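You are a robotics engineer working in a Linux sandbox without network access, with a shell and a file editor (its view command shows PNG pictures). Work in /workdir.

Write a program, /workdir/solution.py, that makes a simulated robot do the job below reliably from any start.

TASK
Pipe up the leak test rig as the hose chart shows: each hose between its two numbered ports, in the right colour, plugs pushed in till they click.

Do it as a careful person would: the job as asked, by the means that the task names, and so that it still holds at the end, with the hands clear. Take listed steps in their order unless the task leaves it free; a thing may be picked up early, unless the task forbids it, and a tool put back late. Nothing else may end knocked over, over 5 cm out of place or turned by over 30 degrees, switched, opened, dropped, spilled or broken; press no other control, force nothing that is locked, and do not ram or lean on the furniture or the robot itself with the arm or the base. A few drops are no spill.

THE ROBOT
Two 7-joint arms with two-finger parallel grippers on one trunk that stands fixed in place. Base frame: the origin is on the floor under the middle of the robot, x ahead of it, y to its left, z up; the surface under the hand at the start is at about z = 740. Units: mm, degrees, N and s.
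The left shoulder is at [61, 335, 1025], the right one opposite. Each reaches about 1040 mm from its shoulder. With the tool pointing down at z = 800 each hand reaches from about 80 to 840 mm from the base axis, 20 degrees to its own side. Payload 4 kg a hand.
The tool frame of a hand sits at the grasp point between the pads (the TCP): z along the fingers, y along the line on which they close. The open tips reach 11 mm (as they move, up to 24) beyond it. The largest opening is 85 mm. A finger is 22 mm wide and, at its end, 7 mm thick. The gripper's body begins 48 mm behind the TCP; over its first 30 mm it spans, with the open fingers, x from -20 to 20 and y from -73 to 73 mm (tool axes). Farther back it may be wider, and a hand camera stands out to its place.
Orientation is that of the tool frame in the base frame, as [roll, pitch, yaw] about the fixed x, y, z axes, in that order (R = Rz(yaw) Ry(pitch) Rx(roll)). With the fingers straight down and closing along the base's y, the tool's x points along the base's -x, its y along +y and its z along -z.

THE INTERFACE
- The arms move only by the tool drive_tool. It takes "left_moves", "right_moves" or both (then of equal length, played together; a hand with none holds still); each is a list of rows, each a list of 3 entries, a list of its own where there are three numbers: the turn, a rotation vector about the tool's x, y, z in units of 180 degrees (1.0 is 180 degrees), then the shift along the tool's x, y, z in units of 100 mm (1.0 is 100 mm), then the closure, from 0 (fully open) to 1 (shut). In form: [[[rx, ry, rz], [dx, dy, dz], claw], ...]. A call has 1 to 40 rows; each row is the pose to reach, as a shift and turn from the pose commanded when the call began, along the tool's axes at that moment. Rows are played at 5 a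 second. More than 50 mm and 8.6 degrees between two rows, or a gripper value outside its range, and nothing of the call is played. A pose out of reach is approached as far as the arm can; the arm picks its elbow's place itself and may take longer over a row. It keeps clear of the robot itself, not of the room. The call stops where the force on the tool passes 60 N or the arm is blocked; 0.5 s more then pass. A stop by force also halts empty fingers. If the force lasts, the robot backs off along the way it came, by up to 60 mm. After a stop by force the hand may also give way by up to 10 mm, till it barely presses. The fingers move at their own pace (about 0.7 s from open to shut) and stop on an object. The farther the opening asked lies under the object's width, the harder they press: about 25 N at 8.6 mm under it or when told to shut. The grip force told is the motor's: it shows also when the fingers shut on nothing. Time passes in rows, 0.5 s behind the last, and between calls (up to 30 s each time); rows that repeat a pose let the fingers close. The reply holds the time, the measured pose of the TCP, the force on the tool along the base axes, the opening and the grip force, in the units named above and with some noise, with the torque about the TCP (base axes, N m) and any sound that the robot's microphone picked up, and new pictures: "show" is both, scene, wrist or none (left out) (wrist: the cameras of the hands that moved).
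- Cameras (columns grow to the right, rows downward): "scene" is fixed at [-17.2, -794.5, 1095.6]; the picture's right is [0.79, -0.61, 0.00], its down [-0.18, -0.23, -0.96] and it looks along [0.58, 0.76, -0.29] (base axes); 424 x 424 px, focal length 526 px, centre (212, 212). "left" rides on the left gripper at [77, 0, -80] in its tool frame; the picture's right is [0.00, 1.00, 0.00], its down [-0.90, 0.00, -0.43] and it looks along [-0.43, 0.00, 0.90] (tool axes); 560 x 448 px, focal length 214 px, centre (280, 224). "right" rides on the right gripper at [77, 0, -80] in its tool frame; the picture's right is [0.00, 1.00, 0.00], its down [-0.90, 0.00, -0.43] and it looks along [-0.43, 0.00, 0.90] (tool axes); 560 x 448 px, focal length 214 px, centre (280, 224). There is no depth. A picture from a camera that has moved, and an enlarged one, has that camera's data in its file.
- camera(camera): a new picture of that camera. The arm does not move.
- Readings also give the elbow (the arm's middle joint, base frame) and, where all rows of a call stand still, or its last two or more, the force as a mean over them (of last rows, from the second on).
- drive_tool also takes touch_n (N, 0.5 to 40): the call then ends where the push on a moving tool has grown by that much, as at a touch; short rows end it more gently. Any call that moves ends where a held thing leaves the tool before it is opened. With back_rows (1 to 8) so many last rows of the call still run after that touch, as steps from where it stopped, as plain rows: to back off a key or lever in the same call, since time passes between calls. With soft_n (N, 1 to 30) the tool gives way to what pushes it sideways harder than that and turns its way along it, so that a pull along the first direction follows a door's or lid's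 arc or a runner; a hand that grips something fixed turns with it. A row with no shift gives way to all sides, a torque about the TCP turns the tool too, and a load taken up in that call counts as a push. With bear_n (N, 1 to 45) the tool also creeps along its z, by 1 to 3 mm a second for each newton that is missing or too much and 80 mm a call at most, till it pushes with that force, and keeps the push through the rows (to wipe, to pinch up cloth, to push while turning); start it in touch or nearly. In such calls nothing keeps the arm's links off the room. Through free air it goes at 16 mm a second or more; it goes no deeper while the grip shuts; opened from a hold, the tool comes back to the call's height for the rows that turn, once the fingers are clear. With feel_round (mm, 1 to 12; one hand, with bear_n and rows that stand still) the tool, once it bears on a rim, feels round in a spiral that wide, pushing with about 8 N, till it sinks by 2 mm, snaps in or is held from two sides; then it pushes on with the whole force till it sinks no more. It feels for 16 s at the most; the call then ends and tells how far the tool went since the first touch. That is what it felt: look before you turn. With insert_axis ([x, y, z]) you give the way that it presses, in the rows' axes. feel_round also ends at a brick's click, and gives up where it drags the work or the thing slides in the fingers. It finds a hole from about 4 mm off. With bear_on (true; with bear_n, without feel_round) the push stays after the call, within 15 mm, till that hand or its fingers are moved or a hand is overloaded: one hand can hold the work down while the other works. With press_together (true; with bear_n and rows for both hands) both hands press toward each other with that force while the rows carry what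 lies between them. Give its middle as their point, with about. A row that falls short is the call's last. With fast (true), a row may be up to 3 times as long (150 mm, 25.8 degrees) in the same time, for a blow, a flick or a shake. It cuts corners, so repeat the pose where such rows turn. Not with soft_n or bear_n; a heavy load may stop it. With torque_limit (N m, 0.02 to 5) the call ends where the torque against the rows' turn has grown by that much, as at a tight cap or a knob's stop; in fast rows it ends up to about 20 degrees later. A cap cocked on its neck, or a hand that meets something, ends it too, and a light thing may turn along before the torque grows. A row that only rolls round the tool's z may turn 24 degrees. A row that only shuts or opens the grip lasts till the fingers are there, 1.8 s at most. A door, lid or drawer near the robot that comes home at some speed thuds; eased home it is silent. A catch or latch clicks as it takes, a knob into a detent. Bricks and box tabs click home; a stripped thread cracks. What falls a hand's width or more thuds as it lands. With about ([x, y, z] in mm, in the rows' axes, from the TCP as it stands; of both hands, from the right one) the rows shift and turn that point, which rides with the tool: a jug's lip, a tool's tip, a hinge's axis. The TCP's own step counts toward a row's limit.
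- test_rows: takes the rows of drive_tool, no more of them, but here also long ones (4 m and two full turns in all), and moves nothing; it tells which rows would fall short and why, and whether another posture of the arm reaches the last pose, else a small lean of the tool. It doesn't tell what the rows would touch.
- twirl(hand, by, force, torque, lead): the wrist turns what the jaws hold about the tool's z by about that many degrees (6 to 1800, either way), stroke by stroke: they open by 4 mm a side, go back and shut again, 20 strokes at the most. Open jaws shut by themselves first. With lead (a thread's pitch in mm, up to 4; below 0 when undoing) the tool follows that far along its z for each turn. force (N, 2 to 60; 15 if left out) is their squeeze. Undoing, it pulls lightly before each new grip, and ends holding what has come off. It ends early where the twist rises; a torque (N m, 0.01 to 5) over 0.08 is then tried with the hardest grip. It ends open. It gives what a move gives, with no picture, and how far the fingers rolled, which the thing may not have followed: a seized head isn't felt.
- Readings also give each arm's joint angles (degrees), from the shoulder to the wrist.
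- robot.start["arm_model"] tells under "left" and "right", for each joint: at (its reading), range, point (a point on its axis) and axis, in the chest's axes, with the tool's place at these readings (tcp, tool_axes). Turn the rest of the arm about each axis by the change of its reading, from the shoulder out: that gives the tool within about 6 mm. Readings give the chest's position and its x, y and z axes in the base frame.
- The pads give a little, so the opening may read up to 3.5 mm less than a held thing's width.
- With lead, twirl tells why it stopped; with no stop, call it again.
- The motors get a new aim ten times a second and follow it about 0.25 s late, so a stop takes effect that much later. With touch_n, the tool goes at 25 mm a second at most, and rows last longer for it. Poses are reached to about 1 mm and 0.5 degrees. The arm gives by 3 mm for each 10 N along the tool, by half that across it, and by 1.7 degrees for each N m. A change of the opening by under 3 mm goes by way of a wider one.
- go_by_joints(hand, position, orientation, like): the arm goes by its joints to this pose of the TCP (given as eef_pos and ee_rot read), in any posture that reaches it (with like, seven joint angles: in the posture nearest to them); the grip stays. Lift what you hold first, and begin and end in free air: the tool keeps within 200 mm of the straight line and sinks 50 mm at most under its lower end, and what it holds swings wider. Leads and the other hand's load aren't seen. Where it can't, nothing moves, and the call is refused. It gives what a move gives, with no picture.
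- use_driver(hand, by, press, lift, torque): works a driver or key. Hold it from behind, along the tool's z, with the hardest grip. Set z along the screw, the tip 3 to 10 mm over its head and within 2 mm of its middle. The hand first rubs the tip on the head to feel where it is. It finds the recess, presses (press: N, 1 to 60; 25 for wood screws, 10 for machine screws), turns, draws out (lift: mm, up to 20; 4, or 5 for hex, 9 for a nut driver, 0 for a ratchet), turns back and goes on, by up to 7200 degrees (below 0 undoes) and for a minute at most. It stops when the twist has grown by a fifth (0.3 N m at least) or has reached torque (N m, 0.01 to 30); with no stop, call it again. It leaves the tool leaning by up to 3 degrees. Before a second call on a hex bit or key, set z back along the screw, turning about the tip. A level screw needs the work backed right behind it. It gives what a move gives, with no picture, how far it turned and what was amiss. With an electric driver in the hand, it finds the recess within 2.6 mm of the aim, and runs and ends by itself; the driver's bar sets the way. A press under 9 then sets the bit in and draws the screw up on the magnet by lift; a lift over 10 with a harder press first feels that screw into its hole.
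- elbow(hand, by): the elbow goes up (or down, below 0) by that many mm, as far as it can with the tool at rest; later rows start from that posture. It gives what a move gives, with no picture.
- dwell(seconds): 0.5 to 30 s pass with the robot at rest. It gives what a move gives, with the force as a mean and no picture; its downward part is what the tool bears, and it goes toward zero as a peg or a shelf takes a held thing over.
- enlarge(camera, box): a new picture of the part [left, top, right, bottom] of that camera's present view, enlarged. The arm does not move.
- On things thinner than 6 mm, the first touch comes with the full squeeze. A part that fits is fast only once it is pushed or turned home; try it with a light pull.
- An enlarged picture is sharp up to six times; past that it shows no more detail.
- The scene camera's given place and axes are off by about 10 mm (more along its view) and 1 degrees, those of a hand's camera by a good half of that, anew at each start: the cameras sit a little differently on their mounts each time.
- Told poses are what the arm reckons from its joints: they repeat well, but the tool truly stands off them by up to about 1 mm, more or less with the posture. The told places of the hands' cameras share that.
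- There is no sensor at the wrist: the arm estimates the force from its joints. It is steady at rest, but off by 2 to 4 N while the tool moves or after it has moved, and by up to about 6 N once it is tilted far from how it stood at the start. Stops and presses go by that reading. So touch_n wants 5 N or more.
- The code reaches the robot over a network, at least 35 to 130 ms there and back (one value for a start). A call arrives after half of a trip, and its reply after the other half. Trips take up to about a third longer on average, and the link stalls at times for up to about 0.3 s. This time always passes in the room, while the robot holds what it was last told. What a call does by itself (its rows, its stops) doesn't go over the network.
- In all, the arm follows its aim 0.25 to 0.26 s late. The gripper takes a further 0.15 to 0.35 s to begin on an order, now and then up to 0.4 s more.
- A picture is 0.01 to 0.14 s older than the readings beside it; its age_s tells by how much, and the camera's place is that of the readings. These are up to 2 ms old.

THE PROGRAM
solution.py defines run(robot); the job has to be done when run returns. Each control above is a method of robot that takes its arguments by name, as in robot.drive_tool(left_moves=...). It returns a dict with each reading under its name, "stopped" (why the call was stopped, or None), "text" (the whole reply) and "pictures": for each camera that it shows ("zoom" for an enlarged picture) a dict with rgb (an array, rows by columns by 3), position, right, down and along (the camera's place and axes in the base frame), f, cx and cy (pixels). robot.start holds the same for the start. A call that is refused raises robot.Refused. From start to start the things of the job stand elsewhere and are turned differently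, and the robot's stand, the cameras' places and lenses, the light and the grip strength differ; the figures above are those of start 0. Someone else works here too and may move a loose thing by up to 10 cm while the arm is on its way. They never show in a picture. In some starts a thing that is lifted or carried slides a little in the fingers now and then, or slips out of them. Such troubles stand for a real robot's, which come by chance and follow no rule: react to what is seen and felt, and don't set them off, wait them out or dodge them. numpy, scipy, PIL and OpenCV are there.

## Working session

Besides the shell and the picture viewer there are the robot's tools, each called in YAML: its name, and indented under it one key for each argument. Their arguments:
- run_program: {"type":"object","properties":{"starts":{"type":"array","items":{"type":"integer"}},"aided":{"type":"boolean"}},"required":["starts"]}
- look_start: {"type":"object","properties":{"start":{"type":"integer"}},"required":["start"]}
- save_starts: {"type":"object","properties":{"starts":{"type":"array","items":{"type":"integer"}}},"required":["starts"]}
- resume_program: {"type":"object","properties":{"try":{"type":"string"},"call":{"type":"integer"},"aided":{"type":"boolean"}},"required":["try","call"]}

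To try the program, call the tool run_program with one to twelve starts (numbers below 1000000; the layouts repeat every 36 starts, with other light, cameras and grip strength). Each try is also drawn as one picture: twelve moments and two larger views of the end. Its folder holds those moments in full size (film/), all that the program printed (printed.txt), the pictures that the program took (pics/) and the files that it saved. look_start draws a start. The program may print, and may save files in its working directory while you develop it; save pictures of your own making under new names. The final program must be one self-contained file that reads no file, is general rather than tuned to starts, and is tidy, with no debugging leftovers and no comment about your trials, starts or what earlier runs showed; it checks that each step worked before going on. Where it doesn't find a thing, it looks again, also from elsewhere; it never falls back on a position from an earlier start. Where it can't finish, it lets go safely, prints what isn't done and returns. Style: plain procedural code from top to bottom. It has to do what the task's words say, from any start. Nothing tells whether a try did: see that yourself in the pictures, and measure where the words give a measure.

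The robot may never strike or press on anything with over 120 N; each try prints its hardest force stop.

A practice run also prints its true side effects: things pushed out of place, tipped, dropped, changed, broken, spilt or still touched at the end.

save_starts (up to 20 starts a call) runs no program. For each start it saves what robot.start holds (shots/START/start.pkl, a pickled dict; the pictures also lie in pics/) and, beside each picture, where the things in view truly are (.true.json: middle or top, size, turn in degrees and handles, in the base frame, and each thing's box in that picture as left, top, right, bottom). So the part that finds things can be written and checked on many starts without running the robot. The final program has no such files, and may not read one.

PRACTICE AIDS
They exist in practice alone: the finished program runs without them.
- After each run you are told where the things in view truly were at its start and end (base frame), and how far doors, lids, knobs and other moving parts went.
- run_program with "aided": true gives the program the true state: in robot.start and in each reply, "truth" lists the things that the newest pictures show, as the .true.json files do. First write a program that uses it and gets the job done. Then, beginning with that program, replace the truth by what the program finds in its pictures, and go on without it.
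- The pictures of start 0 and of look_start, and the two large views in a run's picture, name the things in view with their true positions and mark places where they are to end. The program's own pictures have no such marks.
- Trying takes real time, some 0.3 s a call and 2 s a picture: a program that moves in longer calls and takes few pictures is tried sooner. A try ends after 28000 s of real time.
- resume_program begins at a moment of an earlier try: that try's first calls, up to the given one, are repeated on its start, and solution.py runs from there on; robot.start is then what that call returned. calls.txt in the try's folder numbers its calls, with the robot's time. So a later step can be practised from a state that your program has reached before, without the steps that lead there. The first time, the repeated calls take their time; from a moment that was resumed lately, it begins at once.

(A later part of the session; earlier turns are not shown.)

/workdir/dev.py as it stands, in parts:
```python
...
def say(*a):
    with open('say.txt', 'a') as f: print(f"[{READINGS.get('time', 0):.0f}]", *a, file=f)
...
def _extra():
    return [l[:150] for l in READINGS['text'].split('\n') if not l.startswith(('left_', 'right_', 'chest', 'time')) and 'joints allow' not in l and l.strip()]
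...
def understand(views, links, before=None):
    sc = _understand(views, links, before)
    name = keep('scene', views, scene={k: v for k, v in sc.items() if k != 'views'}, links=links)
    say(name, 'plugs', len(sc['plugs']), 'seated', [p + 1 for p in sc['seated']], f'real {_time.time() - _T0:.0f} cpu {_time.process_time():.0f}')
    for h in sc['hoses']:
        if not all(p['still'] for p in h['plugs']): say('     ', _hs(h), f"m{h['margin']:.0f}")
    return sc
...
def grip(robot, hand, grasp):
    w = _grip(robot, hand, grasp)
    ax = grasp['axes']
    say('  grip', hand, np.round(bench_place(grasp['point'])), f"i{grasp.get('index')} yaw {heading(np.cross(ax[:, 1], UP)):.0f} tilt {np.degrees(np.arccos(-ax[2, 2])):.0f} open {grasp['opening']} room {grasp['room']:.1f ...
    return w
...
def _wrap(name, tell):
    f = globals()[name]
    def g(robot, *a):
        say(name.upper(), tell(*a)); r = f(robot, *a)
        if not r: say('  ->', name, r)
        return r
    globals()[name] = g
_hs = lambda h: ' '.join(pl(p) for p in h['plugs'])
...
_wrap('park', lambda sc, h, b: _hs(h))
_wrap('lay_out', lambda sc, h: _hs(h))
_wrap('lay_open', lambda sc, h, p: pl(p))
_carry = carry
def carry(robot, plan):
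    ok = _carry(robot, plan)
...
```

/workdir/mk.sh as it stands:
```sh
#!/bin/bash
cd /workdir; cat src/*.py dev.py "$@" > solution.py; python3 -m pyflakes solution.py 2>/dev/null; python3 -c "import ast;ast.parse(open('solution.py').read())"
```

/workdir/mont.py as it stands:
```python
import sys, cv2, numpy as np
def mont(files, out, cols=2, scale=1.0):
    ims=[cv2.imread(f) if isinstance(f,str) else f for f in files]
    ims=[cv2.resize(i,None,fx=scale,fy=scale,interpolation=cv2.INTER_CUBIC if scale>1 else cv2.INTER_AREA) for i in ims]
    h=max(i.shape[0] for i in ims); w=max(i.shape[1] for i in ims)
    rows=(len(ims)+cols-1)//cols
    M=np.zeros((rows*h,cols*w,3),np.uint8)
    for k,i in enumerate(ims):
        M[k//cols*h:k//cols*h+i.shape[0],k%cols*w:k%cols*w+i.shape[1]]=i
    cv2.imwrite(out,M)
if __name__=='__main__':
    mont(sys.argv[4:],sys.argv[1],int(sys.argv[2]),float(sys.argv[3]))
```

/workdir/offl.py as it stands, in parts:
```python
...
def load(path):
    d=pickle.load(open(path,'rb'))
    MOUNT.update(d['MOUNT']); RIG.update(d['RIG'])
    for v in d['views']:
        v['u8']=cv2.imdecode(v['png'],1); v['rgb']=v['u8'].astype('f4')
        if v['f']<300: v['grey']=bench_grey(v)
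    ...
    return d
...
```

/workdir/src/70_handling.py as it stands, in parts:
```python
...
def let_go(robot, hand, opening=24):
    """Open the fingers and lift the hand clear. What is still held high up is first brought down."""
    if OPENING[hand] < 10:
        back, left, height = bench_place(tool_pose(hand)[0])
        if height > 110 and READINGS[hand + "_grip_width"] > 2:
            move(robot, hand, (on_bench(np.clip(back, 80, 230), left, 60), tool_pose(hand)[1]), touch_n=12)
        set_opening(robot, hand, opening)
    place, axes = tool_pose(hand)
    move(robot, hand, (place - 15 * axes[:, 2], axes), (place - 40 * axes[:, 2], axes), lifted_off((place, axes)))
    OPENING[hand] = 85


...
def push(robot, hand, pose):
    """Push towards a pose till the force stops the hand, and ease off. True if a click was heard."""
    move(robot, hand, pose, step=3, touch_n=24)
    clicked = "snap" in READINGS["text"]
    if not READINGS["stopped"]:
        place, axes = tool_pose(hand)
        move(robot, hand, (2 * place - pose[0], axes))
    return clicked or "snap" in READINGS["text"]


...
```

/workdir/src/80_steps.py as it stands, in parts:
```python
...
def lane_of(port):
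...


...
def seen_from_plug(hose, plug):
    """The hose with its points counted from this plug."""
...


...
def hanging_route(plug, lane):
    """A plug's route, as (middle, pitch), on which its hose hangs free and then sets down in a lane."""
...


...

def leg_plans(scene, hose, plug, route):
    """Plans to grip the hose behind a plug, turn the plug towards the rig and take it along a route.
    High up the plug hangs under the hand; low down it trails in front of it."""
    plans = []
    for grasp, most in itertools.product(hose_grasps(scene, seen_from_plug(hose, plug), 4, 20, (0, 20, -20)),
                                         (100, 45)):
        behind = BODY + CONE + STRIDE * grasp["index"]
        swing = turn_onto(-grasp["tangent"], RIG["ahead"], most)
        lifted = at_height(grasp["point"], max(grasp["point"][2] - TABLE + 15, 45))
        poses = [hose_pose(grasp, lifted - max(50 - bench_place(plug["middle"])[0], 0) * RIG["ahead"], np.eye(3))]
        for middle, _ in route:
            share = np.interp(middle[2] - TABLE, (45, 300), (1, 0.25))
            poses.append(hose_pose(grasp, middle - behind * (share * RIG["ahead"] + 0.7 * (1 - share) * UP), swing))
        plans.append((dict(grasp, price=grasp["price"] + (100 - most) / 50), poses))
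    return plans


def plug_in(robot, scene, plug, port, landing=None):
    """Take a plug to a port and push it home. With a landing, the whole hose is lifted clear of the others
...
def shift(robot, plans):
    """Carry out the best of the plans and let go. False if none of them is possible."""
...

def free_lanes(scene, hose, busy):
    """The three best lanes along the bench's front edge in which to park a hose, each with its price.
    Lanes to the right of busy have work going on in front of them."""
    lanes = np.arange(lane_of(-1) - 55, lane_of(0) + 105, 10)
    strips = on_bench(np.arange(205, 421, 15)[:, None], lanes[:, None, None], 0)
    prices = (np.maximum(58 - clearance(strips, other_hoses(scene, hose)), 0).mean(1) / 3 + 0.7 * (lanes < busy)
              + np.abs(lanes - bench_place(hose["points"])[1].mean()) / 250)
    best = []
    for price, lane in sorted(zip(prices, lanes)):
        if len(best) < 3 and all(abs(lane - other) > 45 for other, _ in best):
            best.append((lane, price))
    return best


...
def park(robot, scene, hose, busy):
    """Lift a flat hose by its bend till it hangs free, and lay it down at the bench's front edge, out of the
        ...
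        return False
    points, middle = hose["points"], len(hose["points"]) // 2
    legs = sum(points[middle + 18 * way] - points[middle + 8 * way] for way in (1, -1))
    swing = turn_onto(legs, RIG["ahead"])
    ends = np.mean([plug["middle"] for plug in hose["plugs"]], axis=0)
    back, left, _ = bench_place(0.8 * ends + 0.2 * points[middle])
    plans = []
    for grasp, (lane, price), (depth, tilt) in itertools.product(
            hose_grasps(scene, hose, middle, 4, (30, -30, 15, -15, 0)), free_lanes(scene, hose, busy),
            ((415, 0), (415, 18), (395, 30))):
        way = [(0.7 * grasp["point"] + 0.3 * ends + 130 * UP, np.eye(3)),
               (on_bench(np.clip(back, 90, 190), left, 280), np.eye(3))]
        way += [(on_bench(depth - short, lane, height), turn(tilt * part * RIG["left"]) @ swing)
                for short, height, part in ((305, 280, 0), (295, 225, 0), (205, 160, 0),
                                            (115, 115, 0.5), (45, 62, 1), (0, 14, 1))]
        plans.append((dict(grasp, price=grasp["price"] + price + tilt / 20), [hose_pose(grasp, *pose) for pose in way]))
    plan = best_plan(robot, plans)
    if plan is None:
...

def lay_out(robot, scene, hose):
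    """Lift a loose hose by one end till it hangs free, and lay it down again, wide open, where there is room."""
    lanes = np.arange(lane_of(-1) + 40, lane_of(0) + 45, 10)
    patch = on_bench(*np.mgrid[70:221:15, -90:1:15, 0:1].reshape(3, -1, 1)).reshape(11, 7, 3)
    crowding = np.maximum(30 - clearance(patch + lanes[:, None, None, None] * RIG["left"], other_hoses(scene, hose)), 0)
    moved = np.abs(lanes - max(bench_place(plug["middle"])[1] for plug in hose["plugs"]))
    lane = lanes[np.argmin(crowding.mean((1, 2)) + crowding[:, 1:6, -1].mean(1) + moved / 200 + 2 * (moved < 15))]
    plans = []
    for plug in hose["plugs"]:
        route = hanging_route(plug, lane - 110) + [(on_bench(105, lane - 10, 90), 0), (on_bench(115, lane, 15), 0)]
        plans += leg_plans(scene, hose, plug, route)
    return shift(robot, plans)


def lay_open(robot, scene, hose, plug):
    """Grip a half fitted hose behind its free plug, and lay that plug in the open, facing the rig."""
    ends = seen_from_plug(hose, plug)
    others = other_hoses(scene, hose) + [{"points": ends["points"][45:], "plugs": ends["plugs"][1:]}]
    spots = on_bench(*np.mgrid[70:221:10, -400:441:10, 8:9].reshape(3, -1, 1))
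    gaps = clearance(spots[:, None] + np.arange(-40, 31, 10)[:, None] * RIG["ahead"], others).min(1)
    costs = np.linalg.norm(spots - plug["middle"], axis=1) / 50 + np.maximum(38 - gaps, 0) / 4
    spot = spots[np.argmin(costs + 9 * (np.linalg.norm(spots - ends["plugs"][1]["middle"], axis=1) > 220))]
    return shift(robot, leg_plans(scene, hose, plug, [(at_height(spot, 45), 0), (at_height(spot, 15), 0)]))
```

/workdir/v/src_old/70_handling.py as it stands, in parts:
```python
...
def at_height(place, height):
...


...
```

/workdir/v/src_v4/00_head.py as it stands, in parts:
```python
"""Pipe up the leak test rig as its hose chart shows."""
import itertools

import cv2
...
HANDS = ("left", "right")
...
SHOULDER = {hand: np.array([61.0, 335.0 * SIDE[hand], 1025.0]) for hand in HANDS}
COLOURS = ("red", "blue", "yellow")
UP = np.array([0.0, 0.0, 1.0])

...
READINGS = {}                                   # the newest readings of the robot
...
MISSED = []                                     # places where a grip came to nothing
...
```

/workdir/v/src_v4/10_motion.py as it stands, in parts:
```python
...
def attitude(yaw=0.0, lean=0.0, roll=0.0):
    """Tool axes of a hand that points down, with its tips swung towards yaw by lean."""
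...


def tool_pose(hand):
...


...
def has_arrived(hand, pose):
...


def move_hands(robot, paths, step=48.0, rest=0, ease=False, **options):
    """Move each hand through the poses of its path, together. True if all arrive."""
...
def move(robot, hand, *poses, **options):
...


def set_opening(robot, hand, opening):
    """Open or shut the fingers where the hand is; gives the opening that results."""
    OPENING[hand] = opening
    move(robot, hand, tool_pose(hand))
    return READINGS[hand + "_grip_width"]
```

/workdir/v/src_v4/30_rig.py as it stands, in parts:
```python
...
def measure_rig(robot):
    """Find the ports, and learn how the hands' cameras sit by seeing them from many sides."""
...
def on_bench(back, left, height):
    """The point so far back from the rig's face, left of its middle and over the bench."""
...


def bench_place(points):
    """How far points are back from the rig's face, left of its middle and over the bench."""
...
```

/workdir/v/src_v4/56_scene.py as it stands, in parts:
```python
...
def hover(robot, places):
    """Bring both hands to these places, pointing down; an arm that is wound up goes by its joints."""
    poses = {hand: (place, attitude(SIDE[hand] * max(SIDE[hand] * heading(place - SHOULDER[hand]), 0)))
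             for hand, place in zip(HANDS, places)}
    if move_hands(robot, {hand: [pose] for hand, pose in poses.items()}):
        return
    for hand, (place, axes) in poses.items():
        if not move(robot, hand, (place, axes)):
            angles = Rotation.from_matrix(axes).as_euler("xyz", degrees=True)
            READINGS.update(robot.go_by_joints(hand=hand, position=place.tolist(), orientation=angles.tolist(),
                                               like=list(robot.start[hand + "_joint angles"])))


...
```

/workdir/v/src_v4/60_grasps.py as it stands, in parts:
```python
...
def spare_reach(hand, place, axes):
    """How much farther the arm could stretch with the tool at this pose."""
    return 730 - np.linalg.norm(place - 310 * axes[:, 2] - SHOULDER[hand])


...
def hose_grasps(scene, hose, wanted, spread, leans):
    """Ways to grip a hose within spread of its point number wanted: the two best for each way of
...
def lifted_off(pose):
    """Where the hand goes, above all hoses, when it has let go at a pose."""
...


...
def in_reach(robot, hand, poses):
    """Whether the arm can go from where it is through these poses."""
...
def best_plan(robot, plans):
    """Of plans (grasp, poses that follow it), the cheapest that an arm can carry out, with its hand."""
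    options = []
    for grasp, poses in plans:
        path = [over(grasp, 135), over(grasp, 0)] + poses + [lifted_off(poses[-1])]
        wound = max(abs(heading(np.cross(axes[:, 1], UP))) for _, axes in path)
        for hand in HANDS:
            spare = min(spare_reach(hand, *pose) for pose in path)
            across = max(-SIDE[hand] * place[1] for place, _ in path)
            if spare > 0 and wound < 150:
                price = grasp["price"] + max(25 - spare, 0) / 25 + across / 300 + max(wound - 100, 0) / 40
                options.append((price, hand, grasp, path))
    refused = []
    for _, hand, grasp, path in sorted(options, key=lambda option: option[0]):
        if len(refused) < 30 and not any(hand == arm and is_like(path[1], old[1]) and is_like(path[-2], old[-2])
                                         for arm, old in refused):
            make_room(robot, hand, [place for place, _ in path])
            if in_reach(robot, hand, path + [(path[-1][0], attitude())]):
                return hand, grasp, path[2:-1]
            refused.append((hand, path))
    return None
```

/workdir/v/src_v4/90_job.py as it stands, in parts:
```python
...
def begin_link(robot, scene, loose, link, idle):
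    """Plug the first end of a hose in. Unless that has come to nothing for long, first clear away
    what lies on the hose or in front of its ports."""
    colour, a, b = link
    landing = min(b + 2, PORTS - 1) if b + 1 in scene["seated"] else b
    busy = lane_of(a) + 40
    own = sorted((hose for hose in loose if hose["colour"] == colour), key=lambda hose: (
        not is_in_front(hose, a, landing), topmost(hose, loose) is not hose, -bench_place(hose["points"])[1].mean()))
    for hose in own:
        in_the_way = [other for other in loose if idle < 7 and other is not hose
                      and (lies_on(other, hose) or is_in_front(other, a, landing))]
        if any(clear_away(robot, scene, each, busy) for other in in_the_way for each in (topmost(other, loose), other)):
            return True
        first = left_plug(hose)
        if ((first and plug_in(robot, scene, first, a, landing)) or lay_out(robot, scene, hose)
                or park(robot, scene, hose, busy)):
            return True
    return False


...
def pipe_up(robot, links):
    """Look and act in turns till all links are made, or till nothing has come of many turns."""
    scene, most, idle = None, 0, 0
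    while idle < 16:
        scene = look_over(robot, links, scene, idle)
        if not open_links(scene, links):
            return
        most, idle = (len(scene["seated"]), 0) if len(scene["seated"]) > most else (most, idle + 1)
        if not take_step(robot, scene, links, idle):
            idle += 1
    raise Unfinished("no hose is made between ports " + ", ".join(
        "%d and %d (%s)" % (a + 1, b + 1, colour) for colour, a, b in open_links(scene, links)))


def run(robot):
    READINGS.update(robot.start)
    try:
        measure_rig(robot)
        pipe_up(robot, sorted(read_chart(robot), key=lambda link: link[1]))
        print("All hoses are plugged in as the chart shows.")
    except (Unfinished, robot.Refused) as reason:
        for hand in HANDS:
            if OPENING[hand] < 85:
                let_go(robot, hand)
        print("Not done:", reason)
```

```bash
cd /workdir; python3 - <<'E'
import pickle,glob,numpy as np
for f in sorted(glob.glob('shots/*/start.pkl'), key=lambda s:int(s.split('/')[1])):
    d=pickle.load(open(f,'rb'))
    print(f.split('/')[1], np.round(d['left_joint angles']).astype(int).tolist(), np.round(d['right_joint angles']).astype(int).tolist(), np.round(d['left_eef_pos']).astype(int).tolist(), np.round(d['right_eef_pos']).astype(int).tolist())
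print(d['arm_model'])
E
head -30 runs/024_start33/calls.txt | cut -c1-200
```

```text
0 [10, 19, -27, 77, 9, 86, 144] [-30, 30, -67, 81, 27, 87, 144] [443, 122, 1094] [484, -248, 1071]
1 [0, 13, -29, 82, 6, 86, 151] [-27, 28, -61, 83, 25, 83, 146] [424, 178, 1104] [486, -244, 1051]
2 [-8, 14, -19, 83, 4, 84, 169] [5, 19, -32, 78, 10, 86, 144] [465, 283, 1088] [440, -132, 1095]
3 [-27, 36, -71, 84, 34, 84, 136] [-20, 30, -55, 83, 24, 80, 144] [494, 227, 1032] [496, -220, 1029]
4 [30, 24, 54, 77, -19, 89, -157] [42, 15, 0, 78, 0, 87, 138] [510, 365, 1089] [373, -48, 1106]
5 [-36, 28, -71, 80, 26, 91, 147] [38, 16, -7, 81, 2, 82, 136] [470, 272, 1097] [374, -41, 1079]
6 [-27, 24, -56, 82, 20, 84, 151] [-6, 18, -42, 84, 12, 82, 144] [479, 258, 1073] [431, -159, 1076]
7 [6, 17, -28, 82, 8, 82, 146] [-41, 31, -79, 83, 30, 90, 144] [437, 144, 1078] [463, -285, 1083]
8 [-12, 10, -36, 90, 6, 82, 155] [8, 20, -31, 76, 10, 87, 142] [407, 214, 1088] [444, -121, 1095]
9 [-47, 39, -98, 82, 40, 101, 136] [10, 21, -30, 80, 10, 82, 141] [446, 310, 1108] [447, -110, 1064]
10 [-40, 31, -61, 87, 28, 78, 157] [7, 20, -31, 79, 10, 84, 143] [500, 346, 1017] [442, -125, 1079]
11 [-21, 23, -48, 82, 17, 83, 153] [1, 17, -35, 78, 10, 87, 145] [483, 250, 1066] [435, -148, 1104]
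12 [5, 34, -35, 72, 19, 80, 141] [-46, 27, -93, 89, 27, 92, 134] [531, 116, 1011] [392, -240, 1106]
13 [133, -45, 79, 90, 44, 98, 129] [-4, 32, -42, 76, 21, 81, 143] [459, 291, 1063] [519, -161, 1027]
14 [-6, 24, -32, 81, 13, 79, 154] [-30, 33, -68, 87, 31, 81, 140] [501, 210, 1040] [485, -245, 1024]
15 [-9, 24, -34, 84, 14, 76, 154] [-39, 35, -76, 93, 35, 79, 139] [496, 222, 1028] [467, -279, 1009]
16 [-10, 26, -36, 86, 15, 73, 152] [-31, 21, -73, 84, 20, 90, 139] [498, 218, 1008] [413, -202, 1113]
17 [6, 19, -30, 78, 9, 85, 144] [-14, 31, -50, 83, 24, 77, 142] [441, 131, 1091] [507, -197, 1009]
18 [135, -40, 87, 89, 40, 92, 134] [18, 22, -23, 71, 9, 88, 141] [468, 278, 1061] [452, -82, 1097]
19 [2, 7, -18, 88, 2, 85, 160] [19, 22, -19, 76, 7, 84, 143] [403, 222, 1104] [451, -90, 1074]
20 [-24, 21, -47, 86, 16, 80, 157] [-12, 30, -47, 83, 22, 77, 144] [472, 268, 1056] [506, -198, 1011]
21 [1, 11, -23, 89, 4, 81, 155] [-12, 31, -47, 81, 23, 78, 144] [414, 200, 1080] [508, -191, 1015]
22 [-33, 37, -75, 88, 36, 83, 136] [-21, 18, -58, 83, 15, 88, 143] [482, 249, 1020] [419, -188, 1106]
23 [-17, 26, -48, 81, 19, 81, 149] [-22, 28, -54, 86, 23, 78, 147] [494, 227, 1050] [490, -237, 1026]
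24 [-8, 18, -45, 80, 12, 88, 144] [-25, 18, -62, 84, 15, 87, 144] [430, 163, 1107] [415, -197, 1106]
25 [-5, 28, -38, 77, 17, 80, 148] [-34, 21, -73, 88, 20, 86, 140] [512, 182, 1037] [409, -210, 1090]
26 [-40, 27, -72, 85, 26, 86, 149] [7, 20, -32, 78, 10, 85, 142] [460, 288, 1075] [444, -122, 1088]
27 [-11, 18, -29, 82, 9, 82, 162] [-22, 33, -62, 82, 29, 82, 140] [477, 260, 1074] [498, -217, 1032]
28 [134, -50, 85, 92, 50, 93, 131] [3, 18, -34, 76, 10, 88, 144] [494, 310, 1012] [439, -137, 1108]
29 [-10, 23, -34, 86, 13, 75, 155] [-30, 33, -68, 86, 31, 81, 140] [492, 231, 1023] [486, -244, 1026]
30 [5, 19, -33, 76, 10, 88, 143] [-38, 29, -61, 91, 26, 75, 153] [440, 133, 1104] [481, -318, 1010]
31 [133, -42, 78, 85, 42, 102, 132] [4, 33, -35, 72, 19, 80, 142] [456, 294, 1100] [528, -126, 1020]
32 [-2, 32, -39, 76, 20, 79, 143] [-21, 32, -60, 81, 28, 83, 141] [521, 154, 1018] [498, -217, 1039]
33 [8, 20, -30, 80, 10, 83, 142] [-14, 17, -48, 88, 12, 80, 145] [444, 121, 1075] [422, -183, 1070]
34 [-33, 28, -82, 89, 28, 87, 130] [-33, 21, -73, 88, 20, 86, 140] [414, 200, 1078] [410, -209, 1093]
35 [-1, 11, -27, 83, 5, 87, 153] [-28, 31, -67, 81, 28, 86, 143] [418, 191, 1112] [487, -242, 1062]
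{'left': {'at': [-0.68, 11.4, -27.39, 82.97, 5.2, 86.89, 153.45], 'range': [[-175.0, 175.0], [-126.0, 126.0], [-175.0, 175.0], [2.0, 145.0], [-175.0, 175.0], [-117.0, 117.0], [-175.0, 175.0]], 'point': [[60.0, 330.0, -128.4], [59.9, 335.4, 0.0], [101.4, 342.2, 206.2], [140.2, 337.0, 413.0], [323.6, 238.4, 402.3], [418.2, 191.0, 396.6], [418.0, 190.8, 229.1]], 'axis': [[0.0, 0.0, -1.0], [-0.0118, 0.9999, 0.0], [0.1976, 0.0023, 0.9803], [0.4404, 0.8932, -0.0909], [0.8934, -0.446, -0.0543], [0.4467, 0.8947, -0.0005], [-0.0003, -0.0004, -1.0]], 'slides': [False, False, False, False, False, False, False], 'tcp': [418.0, 190.7, 87.1], 'tool_axes': [[-1.0, -0.0004, 0.0003], [-0.0004, 1.0, -0.0004], [-0.0003, -0.0004, -1.0]]}, 'right': {'at': [-28.36, 30.75, -67.03, 81.22, 28.19, 86.14, 142.56], 'range': [[-175.0, 175.0], [-126.0, 126.0], [-175.0, 175.0], [2.0, 145.0], [-175.0, 175.0], [-117.0, 117.0], [-175.0, 175.0]], 'point': [[60.0, -330.0, -128.4], [57.4, -334.7, 0.0], [149.1, -391.4, 180.8], [240.5, -437.9, 364.6], [402.4, -307.0, 353.9], [486.3, -242.6, 346.9], [486.4, -242.5, 179.4]], 'axis': [[0.0, 0.0, 1.0], [0.475, 0.88, 0.0], [-0.4499, 0.2428, -0.8594], [-0.5109, 0.7193, 0.4708], [-0.7926, -0.6062, 0.066], [-0.6076, 0.7943, -0.0007], [-0.0016, -0.0003, 1.0]], 'slides': [False, False, False, False, False, False, False], 'tcp': [486.7, -242.4, 37.4], 'tool_axes': [[-1.0, 0.0005, -0.0016], [0.0005, 1.0, 0.0003], [0.0016, 0.0003, -1.0]]}}
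1 2.7 s drive_tool
2 2.8 s camera
3 2.8 s camera
4 4.6 s drive_tool
5 4.7 s camera
6 4.7 s camera
7 6.0 s drive_tool
8 6.0 s camera
9 6.0 s camera
10 7.8 s drive_tool
11 7.9 s camera
12 7.9 s camera
13 9.3 s drive_tool
14 9.4 s camera
15 9.4 s camera
16 11.8 s drive_tool
17 11.9 s camera
18 12.0 s camera
19 14.5 s drive_tool
20 14.6 s camera
21 14.6 s camera
22 16.0 s drive_tool
23 16.0 s camera
24 16.1 s camera
25 17.9 s drive_tool
26 17.9 s camera
27 18.0 s camera
28 25.5 s drive_tool
29 25.6 s camera
30 25.6 s enlarge
```

```bash
cd /workdir; sed -n '/012_scene/,/021_scene/p' runs/024_start18/say.txt | cut -c1-220; grep -n "push x" runs/024_start33/say.txt | head; cat t8.py
```

```text
[271] 012_scene plugs 16 seated [1] real 503 cpu 54
[271]       b(113,183,8 y20 p2 1.29/0.69) b(106,38,8 y-22 p-2 1.10/0.60) m1
[271]       y#1(out1.6 1.32/0.89) y(84,205,8 y-46 p2 1.10/0.69) m49
[271]       y(168,430,9 y91 p-0 1.46/0.88) y(128,428,11 y91 p-5 1.41/0.87) m49
[271] PLUG_IN y(84,205,8 y-46 p2 1.10/0.69) -> 3
[278]    noreach left yaw -66 left hand would fall short: row 3, 4, 5, 6, 7, 8 (row 3: joint 6, 7 at its end (1 is at the shoulder); short by 44.0 mm and 16.0 degrees; another post
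[278]    noreach left yaw -66 left hand would fall short: row 3, 4, 5, 6, 7, 8 (row 3: joint 7 at its end (1 is at the shoulder); short by 38.0 mm and 14.0 degrees; another posture
[278]    noreach left yaw -66 left hand would fall short: row 3, 4, 5, 6, 7, 8 (row 3: joint 7 at its end (1 is at the shoulder); short by 53.0 mm and 19.0 degrees; another posture
[278]    noreach left yaw -69 left hand would fall short: row 3, 4, 5, 6, 7, 8 (row 3: joint 6, 7 at its end (1 is at the shoulder); short by 64.0 mm and 21.0 degrees; another post
[278]    noreach left yaw -49 left hand would fall short: row 3, 4, 5, 6, 7 (row 3: joint 7 at its end (1 is at the shoulder); short by 23.0 mm and 6.0 degrees; another posture of 
[286]   grip left [ 92. 213.   7.] iNone yaw -46 tilt 17 open 20 room 0.1 price 9.3 -> True 14.0
[290]   013_held shift [0.6 1.3 0.8] turn [0.6 3.6] sup 0.88 w 14.0
[294]   push x 14.5 F-3 
[295]   014_held shift [ 0.5 -0.3  0.6] turn [0.3 3.6] sup 0.81 w 14.0
[298]   push x 13.9 F-4 
[299]   015_held shift [-0.1 -0.  -0.1] turn [-0.2 -0. ] sup 0.93 w 14.0
[302]   push x 13.0 F1 
[304]   016_held shift [-0.1 -0.1 -0.1] turn [0.  5.6] sup 0.86 w 14.0
[305]   017_held shift [ 0.1  0.4 -0. ] turn [-0.  -0.1] sup 0.81 w 14.0
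[309]   push x 5.0 F-1 
[310]   018_held shift [-0.2 -0.4 -0.2] turn [-0.3 -0.3] sup 0.90 w 14.0
[313]   push x 13.1 F-2 
[314]   019_held shift [0.4 0.2 0.2] turn [0.1 0.6] sup 0.86 w 14.0
[318]   push x 12.3 F-4 
[319]   020_held shift [-0.2 -0.  -0.3] turn [0. 0.] sup 0.88 w 14.0
[322]   push x 12.5 F-1 
[339] 021_scene plugs 16 seated [1] real 638 cpu 59
142:[880]   push x 11.9 F2 
144:[885]   push x 3.2 F2 
146:[890]   push x 15.2 F-1 
148:[895]   push x 3.8 F2 
150:[900]   push x 14.8 F-2 
152:[904]   push x 14.6 F-1 
154:[909]   push x 14.9 F-1 
from offl import *
ims=[]
for f in sys.argv[2:]:
    r,s,n=f.split(':')
    d,v,p,im=held_view(f'runs/{int(r):03d}_start{s}/{int(n):03d}_held.pkl',400)
    cv2.putText(im,f,(3,390),0,0.5,(255,255,255),1); ims.append(im)
    print(f,d['after']['middle'],d['after']['nose'],d['MOUNT'][v['hand']])
mont(ims,'v/m.png',int(sys.argv[1]),1.0)
```

```bash
cd /workdir; sed -n '136,160p' runs/024_start33/say.txt | cut -c1-220; ls runs/024_start33/*held* | tail -14 | xargs -n1 basename | tr '\n' ' '; python3 t8.py 3 24:18:13 24:18:17 24:18:20 24:18:23 2>&1 | tail -4
```

```text
[845] 035_scene plugs 16 seated [1, 2, 3, 4, 5, 6, 7, 8, 9, 10, 11, 14] real 1668 cpu 138
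[845]       r#11(out1.5 1.40/0.82) r#14(out1.7 1.25/0.92) m70
[845] PLUG_IN r(195,-316,10 y27 p1 1.38/0.85) -> 12
[863]   grip right [ 198. -317.   10.] iNone yaw 27 tilt 16 open 26 room 11.2 price 0.0 -> True 14.1
[875]   036_held shift [-0.6  0.3 -0.7] turn [0.1 8.7] sup 0.85 w 14.1
[876]   037_held shift [0.2 0.1 0.1] turn [-0.1  0. ] sup 0.85 w 14.1
[880]   push x 11.9 F2 
[881]   038_held shift [-0.1 -0.1 -0.1] turn [-0.   1.1] sup 0.83 w 13.6
[885]   push x 3.2 F2 
[887]   039_held shift [-0.2  0.  -0.2] turn [-0.1  0.9] sup 0.80 w 14.1
[890]   push x 15.2 F-1 
[891]   040_held shift [-0.1  0.1 -0.1] turn [ 0.  -0.2] sup 0.85 w 14.1
[895]   push x 3.8 F2 
[897]   041_held shift [0.2 0.1 0.1] turn [-0. -0.] sup 0.85 w 14.1
[900]   push x 14.8 F-2 
[901]   042_held shift [-0.1 -0.1 -0.1] turn [ 0. -0.] sup 0.85 w 14.1
[904]   push x 14.6 F-1 
[906]   043_held shift [ 0. -0.  0.] turn [0.1 0.2] sup 0.83 w 14.1
[909]   push x 14.9 F-1 
[925] 044_scene plugs 16 seated [1, 2, 3, 4, 5, 6, 7, 8, 9, 10, 11, 14] real 1818 cpu 148
[925]       r(90,-156,9 y3 p-3 1.41/0.81) r(108,-273,8 y-26 p1 1.35/0.71) m50
[925] PLUG_IN r(90,-156,9 y3 p-3 1.41/0.81) -> 12
[942]   grip right [  89. -156.    9.] iNone yaw 3 tilt 12 open 20 room 3.5 price 1.9 -> True 14.1
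[954]   045_held shift [-0.3  0.6 -0.3] turn [-0.2  6.2] sup 0.80 w 14.1
[955]   046_held shift [-0.1 -0.6 -0.1] turn [0.  0.1] sup 0.80 w 14.1
034_held.pkl 036_held.pkl 037_held.pkl 038_held.pkl 039_held.pkl 040_held.pkl 041_held.pkl 042_held.pkl 043_held.pkl 045_held.pkl 046_held.pkl 048_held.pkl 050_held.pkl 052_held.pkl   File "/workdir/offl.py", line 6, in load
    d=pickle.load(open(path,'rb'))
                  ~~~~^^^^^^^^^^^
FileNotFoundError: [Errno 2] No such file or directory: 'runs/024_start18/023_held.pkl'
```

View /workdir/v/m.png

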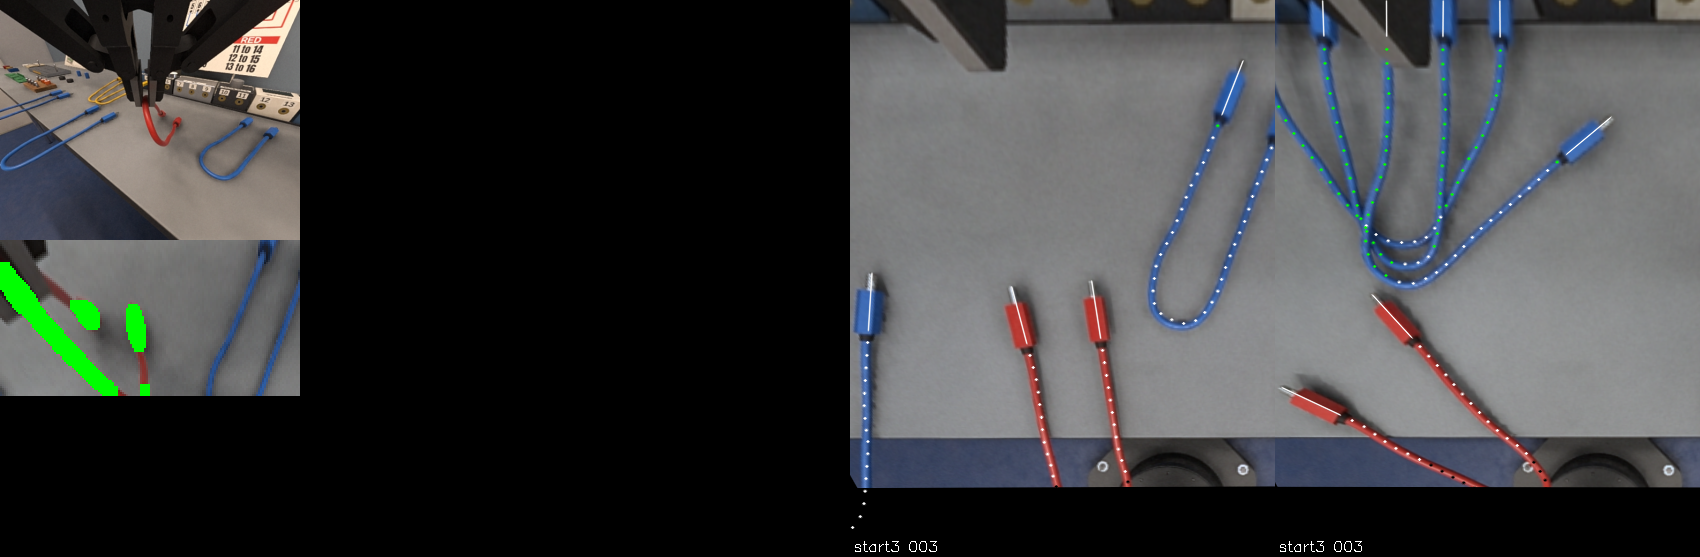

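```bash
cd /workdir; python3 t8.py 4 24:18:13 24:18:16 24:18:17 24:18:20 24:33:36 24:33:37 24:33:40 24:33:46 2>&1 | tail -8; grep -n "def held_view" -A22 offl.py
```

```text
24:18:13 [-11.45   1.28  27.56] [-0.98  0.01  0.2 ] [ 4.68  2.81  8.49  0.05 -0.12 -0.12]
24:18:16 [-11.93   0.91  27.35] [-1.    0.01  0.04] [ 4.68  2.81  8.49  0.05 -0.12 -0.12]
24:18:17 [-11.99   1.36  27.37] [-1.    0.01  0.04] [ 4.68  2.81  8.49  0.05 -0.12 -0.12]
24:18:20 [-11.92   1.07  27.61] [-1.    0.01  0.03] [ 4.68  2.81  8.49  0.05 -0.12 -0.12]
24:33:36 [-2.12  0.26 21.62] [-0.99  0.    0.11] [  0.26   4.7  -11.19   0.26  -0.23   0.3 ]
24:33:37 [-2.29  0.32 21.5 ] [-0.99 -0.    0.11] [  0.26   4.7  -11.19   0.26  -0.23   0.3 ]
24:33:40 [-1.8   0.36 21.84] [-1.   -0.    0.08] [  0.26   4.7  -11.19   0.26  -0.23   0.3 ]
24:33:46 [ 1.44  0.01 20.36] [-0.99 -0.    0.15] [  0.26   4.7  -11.19   0.26  -0.23   0.3 ]
39:def held_view(f,size=420):
40-    d=load(f); v=d['views'][0]; place,axes=v['tool']
41-    out=[]
42-    p=dict(d['after'],middle=place+axes@d['after']['middle'],nose=axes@d['after']['nose'])
43-    return d,v,p,crop_fit(v,p,32,size,np.cross(p['nose'],axes[:,1]),0.8)
```

View /workdir/v/m.png

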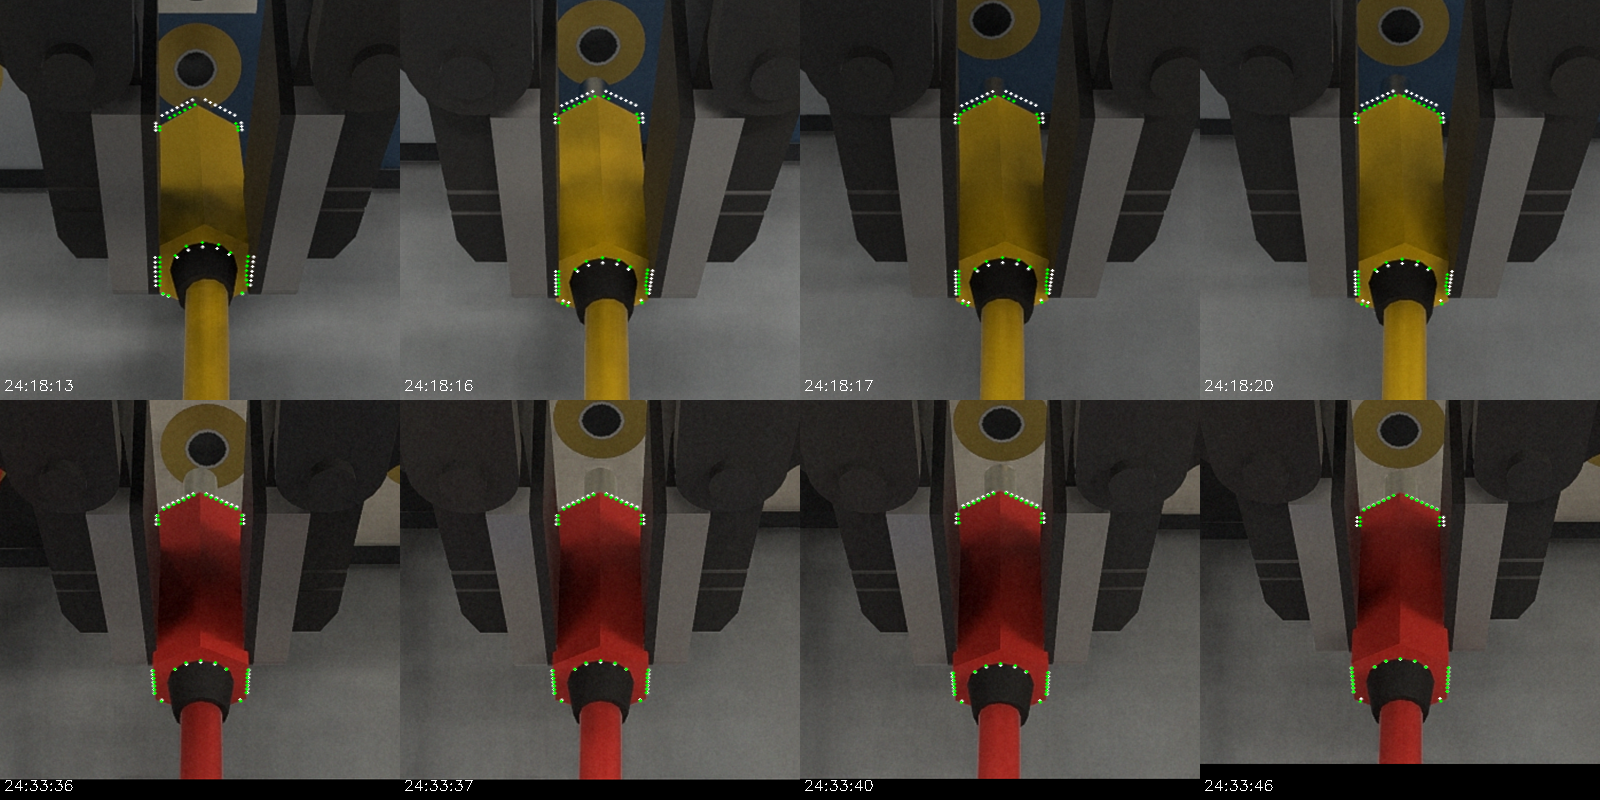

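```bash
cd /workdir; python3 - <<'E'
import re
def sub(path, old, new):
    s=open(path).read()
    assert s.count(old)==1, (path, old, s.count(old))
    open(path,'w').write(s.replace(old,new))

sub('src/00_head.py', '''COLOURS = ("red", "blue", "yellow")
''', '''EASY_POSTURE = [-5, 25, -40, 82, 20, 84, 145]   # joint angles that leave either arm room to work
COLOURS = ("red", "blue", "yellow")
''')
sub('src/10_motion.py', '''def set_opening(''', '''def is_wound(hand):
    return np.abs(np.subtract(READINGS[hand + "_joint angles"], EASY_POSTURE)).max() > 95


def unwind(robot, hand, pose):
    """Go to a pose in free air by the joints, into the posture nearest to the easy one."""
    angles = Rotation.from_matrix(pose[1]).as_euler("xyz", degrees=True)
    with contextlib.suppress(robot.Refused):
        READINGS.update(robot.go_by_joints(hand=hand, position=pose[0].tolist(), orientation=angles.tolist(),
                                           like=EASY_POSTURE))


def set_opening(''')
sub('src/00_head.py', 'import itertools\n', 'import contextlib\nimport itertools\n')
sub('src/56_scene.py', '''    if move_hands(robot, {hand: [pose] for hand, pose in poses.items()}):
        return
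    for hand, (place, axes) in poses.items():
        if not move(robot, hand, (place, axes)):
            angles = Rotation.from_matrix(axes).as_euler("xyz", degrees=True)
            READINGS.update(robot.go_by_joints(hand=hand, position=place.tolist(), orientation=angles.tolist(),
                                               like=list(robot.start[hand + "_joint angles"])))
''', '''    move_hands(robot, {hand: [pose] for hand, pose in poses.items()})
    for hand, pose in poses.items():
        if not (has_arrived(hand, pose) or move(robot, hand, pose)) or is_wound(hand):
            unwind(robot, hand, pose)
''')
sub('src/90_job.py', '''    try:
        measure_rig(robot)
''', '''    try:
        for hand in filter(is_wound, HANDS):
            unwind(robot, hand, tool_pose(hand))
        measure_rig(robot)
''')
sub('src/60_grasps.py', '''    """How much farther the arm could stretch with the tool at this pose."""
    return 730 - np.linalg.norm(place - 310 * axes[:, 2] - SHOULDER[hand])
''', '''    """How much farther the arm could stretch or fold with the tool at this pose."""
    wrist = np.linalg.norm(place - 310 * axes[:, 2] - SHOULDER[hand])
    return min(730 - wrist, wrist - 243)
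''')
sub('src/60_grasps.py', 'in_reach(robot, hand, path + [(path[-1][0], attitude())])', 'in_reach(robot, hand, path)')
sub('src/70_handling.py', '''    move(robot, hand, (place - 15 * axes[:, 2], axes), (place - 40 * axes[:, 2], axes), lifted_off((place, axes)))
''', '''    above, _ = lifted_off((place, axes))
    if not move(robot, hand, (place - 15 * axes[:, 2], axes), (place - 40 * axes[:, 2], axes), (above, axes)):
        back, left, height = bench_place(above)
        move(robot, hand, (on_bench(np.clip(back, 100, 300), left, height), axes))
''')
E
cat src/70_handling.py | sed -n 28,48p
```

```text
        move(robot, hand, over(grasp, max(short, 0) + 1.5))
    set_opening(robot, hand, 0)
    return holds(hand, grasp)


def let_go(robot, hand, opening=24):
    """Open the fingers and lift the hand clear. What is still held high up is first brought down."""
    if OPENING[hand] < 10:
        back, left, height = bench_place(tool_pose(hand)[0])
        if height > 110 and READINGS[hand + "_grip_width"] > 2:
            move(robot, hand, (on_bench(np.clip(back, 80, 230), left, 60), tool_pose(hand)[1]), touch_n=12)
        set_opening(robot, hand, opening)
    place, axes = tool_pose(hand)
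    above, _ = lifted_off((place, axes))
    if not move(robot, hand, (place - 15 * axes[:, 2], axes), (place - 40 * axes[:, 2], axes), (above, axes)):
        back, left, height = bench_place(above)
        move(robot, hand, (on_bench(np.clip(back, 100, 300), left, height), axes))
    OPENING[hand] = 85


def carry(robot, plan):
```

```bash
cd /workdir; python3 - <<'E'
def sub(path, old, new):
    s=open(path).read()
    assert s.count(old)==1, (path, old, s.count(old))
    open(path,'w').write(s.replace(old,new))
P='src/80_steps.py'
sub(P, '''def leg_plans(scene, hose, plug, route):
    """Plans to grip the hose behind a plug, turn the plug towards the rig and take it along a route.
    High up the plug hangs under the hand; low down it trails in front of it."""
    plans = []
    for grasp, most in itertools.product(hose_grasps(scene, seen_from_plug(hose, plug), 4, 20, (0, 20, -20)),
                                         (100, 45)):
''', '''def leg_plans(scene, hose, plug, routes):
    """Plans to grip the hose behind a plug, turn the plug towards the rig and take it along one of the
    routes, each given with its price. High up the plug hangs under the hand; low down it trails in front."""
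    plans = []
    for grasp, most, (route, price) in itertools.product(
            hose_grasps(scene, seen_from_plug(hose, plug), 4, 20, (0, 20, -20)), (100, 45), routes):
''')
sub(P, 'price=grasp["price"] + (100 - most) / 50), poses))', 'price=grasp["price"] + price + (100 - most) / 50), poses))')
sub(P, '''def free_lanes(scene, hose, busy):
    """The three best lanes along the bench's front edge in which to park a hose, each with its price.
''', '''def cheapest_lanes(lanes, prices, count):
    """Up to count lanes that lie well apart, each with its price."""
    best = []
    for price, lane in sorted(zip(prices, lanes)):
        if len(best) < count and all(abs(lane - other) > 45 for other, _ in best):
            best.append((lane, price))
    return best


def parking_lanes(scene, hose, busy):
    """The best lanes along the bench's front edge in which to park a hose.
''')
sub(P, '''.mean()) / 250)
    best = []
    for price, lane in sorted(zip(prices, lanes)):
        if len(best) < 3 and all(abs(lane - other) > 45 for other, _ in best):
            best.append((lane, price))
    return best
''', '''.mean()) / 250)
    return cheapest_lanes(lanes, prices, 3)
''')
sub(P, 'free_lanes(scene, hose, busy),\n', 'parking_lanes(scene, hose, busy),\n')
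sub(P, '''def lay_out(robot, scene, hose):
    """Lift a loose hose by one end till it hangs free, and lay it down again, wide open, where there is room."""
''', '''def lay_out(robot, scene, hose, towards=None, urge=1):
    """Lift a loose hose by one end till it hangs free, and lay it down again, wide open, where there is room:
    near where it lay or else towards a given lane, the more so the greater the urge."""
''')
sub(P, '''    moved = np.abs(lanes - max(bench_place(plug["middle"])[1] for plug in hose["plugs"]))
    lane = lanes[np.argmin(crowding.mean((1, 2)) + crowding[:, 1:6, -1].mean(1) + moved / 200 + 2 * (moved < 15))]
    plans = []
    for plug in hose["plugs"]:
        route = hanging_route(plug, lane - 110) + [(on_bench(105, lane - 10, 90), 0), (on_bench(115, lane, 15), 0)]
        plans += leg_plans(scene, hose, plug, route)
''', '''    now = max(bench_place(plug["middle"])[1] for plug in hose["plugs"])
    prices = (crowding.mean((1, 2)) + crowding[:, 1:6, -1].mean(1) + 2 * (np.abs(lanes - now) < 15)
              + urge * np.abs(lanes - (now if towards is None else towards)) / 200)
    plans = []
    for plug in hose["plugs"]:
        plans += leg_plans(scene, hose, plug, [
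            (hanging_route(plug, lane - 110) + [(on_bench(105, lane - 10, 90), 0), (on_bench(115, lane, 15), 0)], price)
            for lane, price in cheapest_lanes(lanes, prices, 8)])
''')
sub(P, '''    return shift(robot, leg_plans(scene, hose, plug, [(at_height(spot, 45), 0), (at_height(spot, 15), 0)]))
''', '''    route = [(at_height(spot, 45), 0), (at_height(spot, 15), 0)]
    return shift(robot, leg_plans(scene, hose, plug, [(route, 0)]))
''')
sub('src/90_job.py', '''        if ((first and plug_in(robot, scene, first, a, landing)) or lay_out(robot, scene, hose)
                or park(robot, scene, hose, busy)):
''', '''        if ((first and plug_in(robot, scene, first, a, landing))
                or lay_out(robot, scene, hose, lane_of(a), 1 + idle) or park(robot, scene, hose, busy)):
''')
sub('src/70_handling.py', '''    """Push towards a pose till the force stops the hand, and ease off. True if a click was heard."""''',
'''    """Push towards a pose till the force stops the hand. True if a click was heard.
    Where nothing stops it, the aim is taken back by what the hand lags, so that it presses no more."""''')
sub('dev.py', "_wrap('lay_out', lambda sc, h: _hs(h))", "_wrap('lay_out', lambda sc, h, *a: _hs(h) + ' ' + str(np.round(a).tolist()))")
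sub('dev.py', "_carry = carry\n", '''_unwind = unwind
def unwind(robot, hand, pose):
    a = np.round(READINGS[hand + '_joint angles']).tolist(); _unwind(robot, hand, pose)
    say('  UNWIND', hand, a, '->', np.round(READINGS[hand + '_joint angles']).tolist(), has_arrived(hand, pose), _extra())
_carry = carry
''')
sub('dev.py', "say(name, 'plugs',", "say(name, 'J', *[np.round(READINGS[h + '_joint angles']).astype(int).tolist() for h in HANDS]) if 0 else None; say(name, 'plugs',")
sub('dev.py', "say(name, 'J', *[np.round(READINGS[h + '_joint angles']).astype(int).tolist() for h in HANDS]) if 0 else None; ", "")
sub('dev.py', "np.arccos(-ax[2, 2])", "np.arccos(min(1, -ax[2, 2]))")
E
./mk.sh; cat brief.sh; cp -r src v/src_v5
```

```text
#!/bin/bash
# short log of a run dir
grep -v -E "^\[[0-9]+\]       |_held|noreach" $1/say.txt | sed -E 's/ real [0-9]+ cpu [0-9]+//; s/ [0-9]\.[0-9]{2}\/[0-9]\.[0-9]{2}\)/)/g; s/seated \[([^]]*)\]/s[\1]/; s/, / /g; s/  +/ /g; s/iNone //; s/\. / /g; s/ -> True / w/; s/_scene plugs/:/; s/grip (l|r)[a-z]+/\1/; s/open /o/; s/room /r/; s/price /p/; s/tilt /t/; s/yaw /y/' | python3 -c "
import sys,re
out=''
for l in sys.stdin:
    l=l.strip(); t,_,r=l.partition(' ')
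    m=re.match(r'(\d+): (\d+) s\[(.*)\]',r)
    if m: out+='\n'+t+' #'+m[1]+(' !'+m[2] if m[2]!='16' else '')+' s%d'%len(m[3].split())
    else: out+=' '+r[:${2:-130}]
print(out)"
```

```bash
cd /workdir; python3 - <<'E'
def sub(path, old, new):
    s=open(path).read()
    assert s.count(old)==1, (path, old, s.count(old))
    open(path,'w').write(s.replace(old,new))
sub('src/90_job.py', '''        most, idle = (len(scene["seated"]), 0) if len(scene["seated"]) > most else (most, idle + 1)
''', '''        idle += 1
        if len(scene["seated"]) > most:
            most, idle = len(scene["seated"]), 0
            MISSED.clear()
''')
E
./mk.sh; rm -rf v/src_v5; cp -r src v/src_v5
```

```text
(no output)
```

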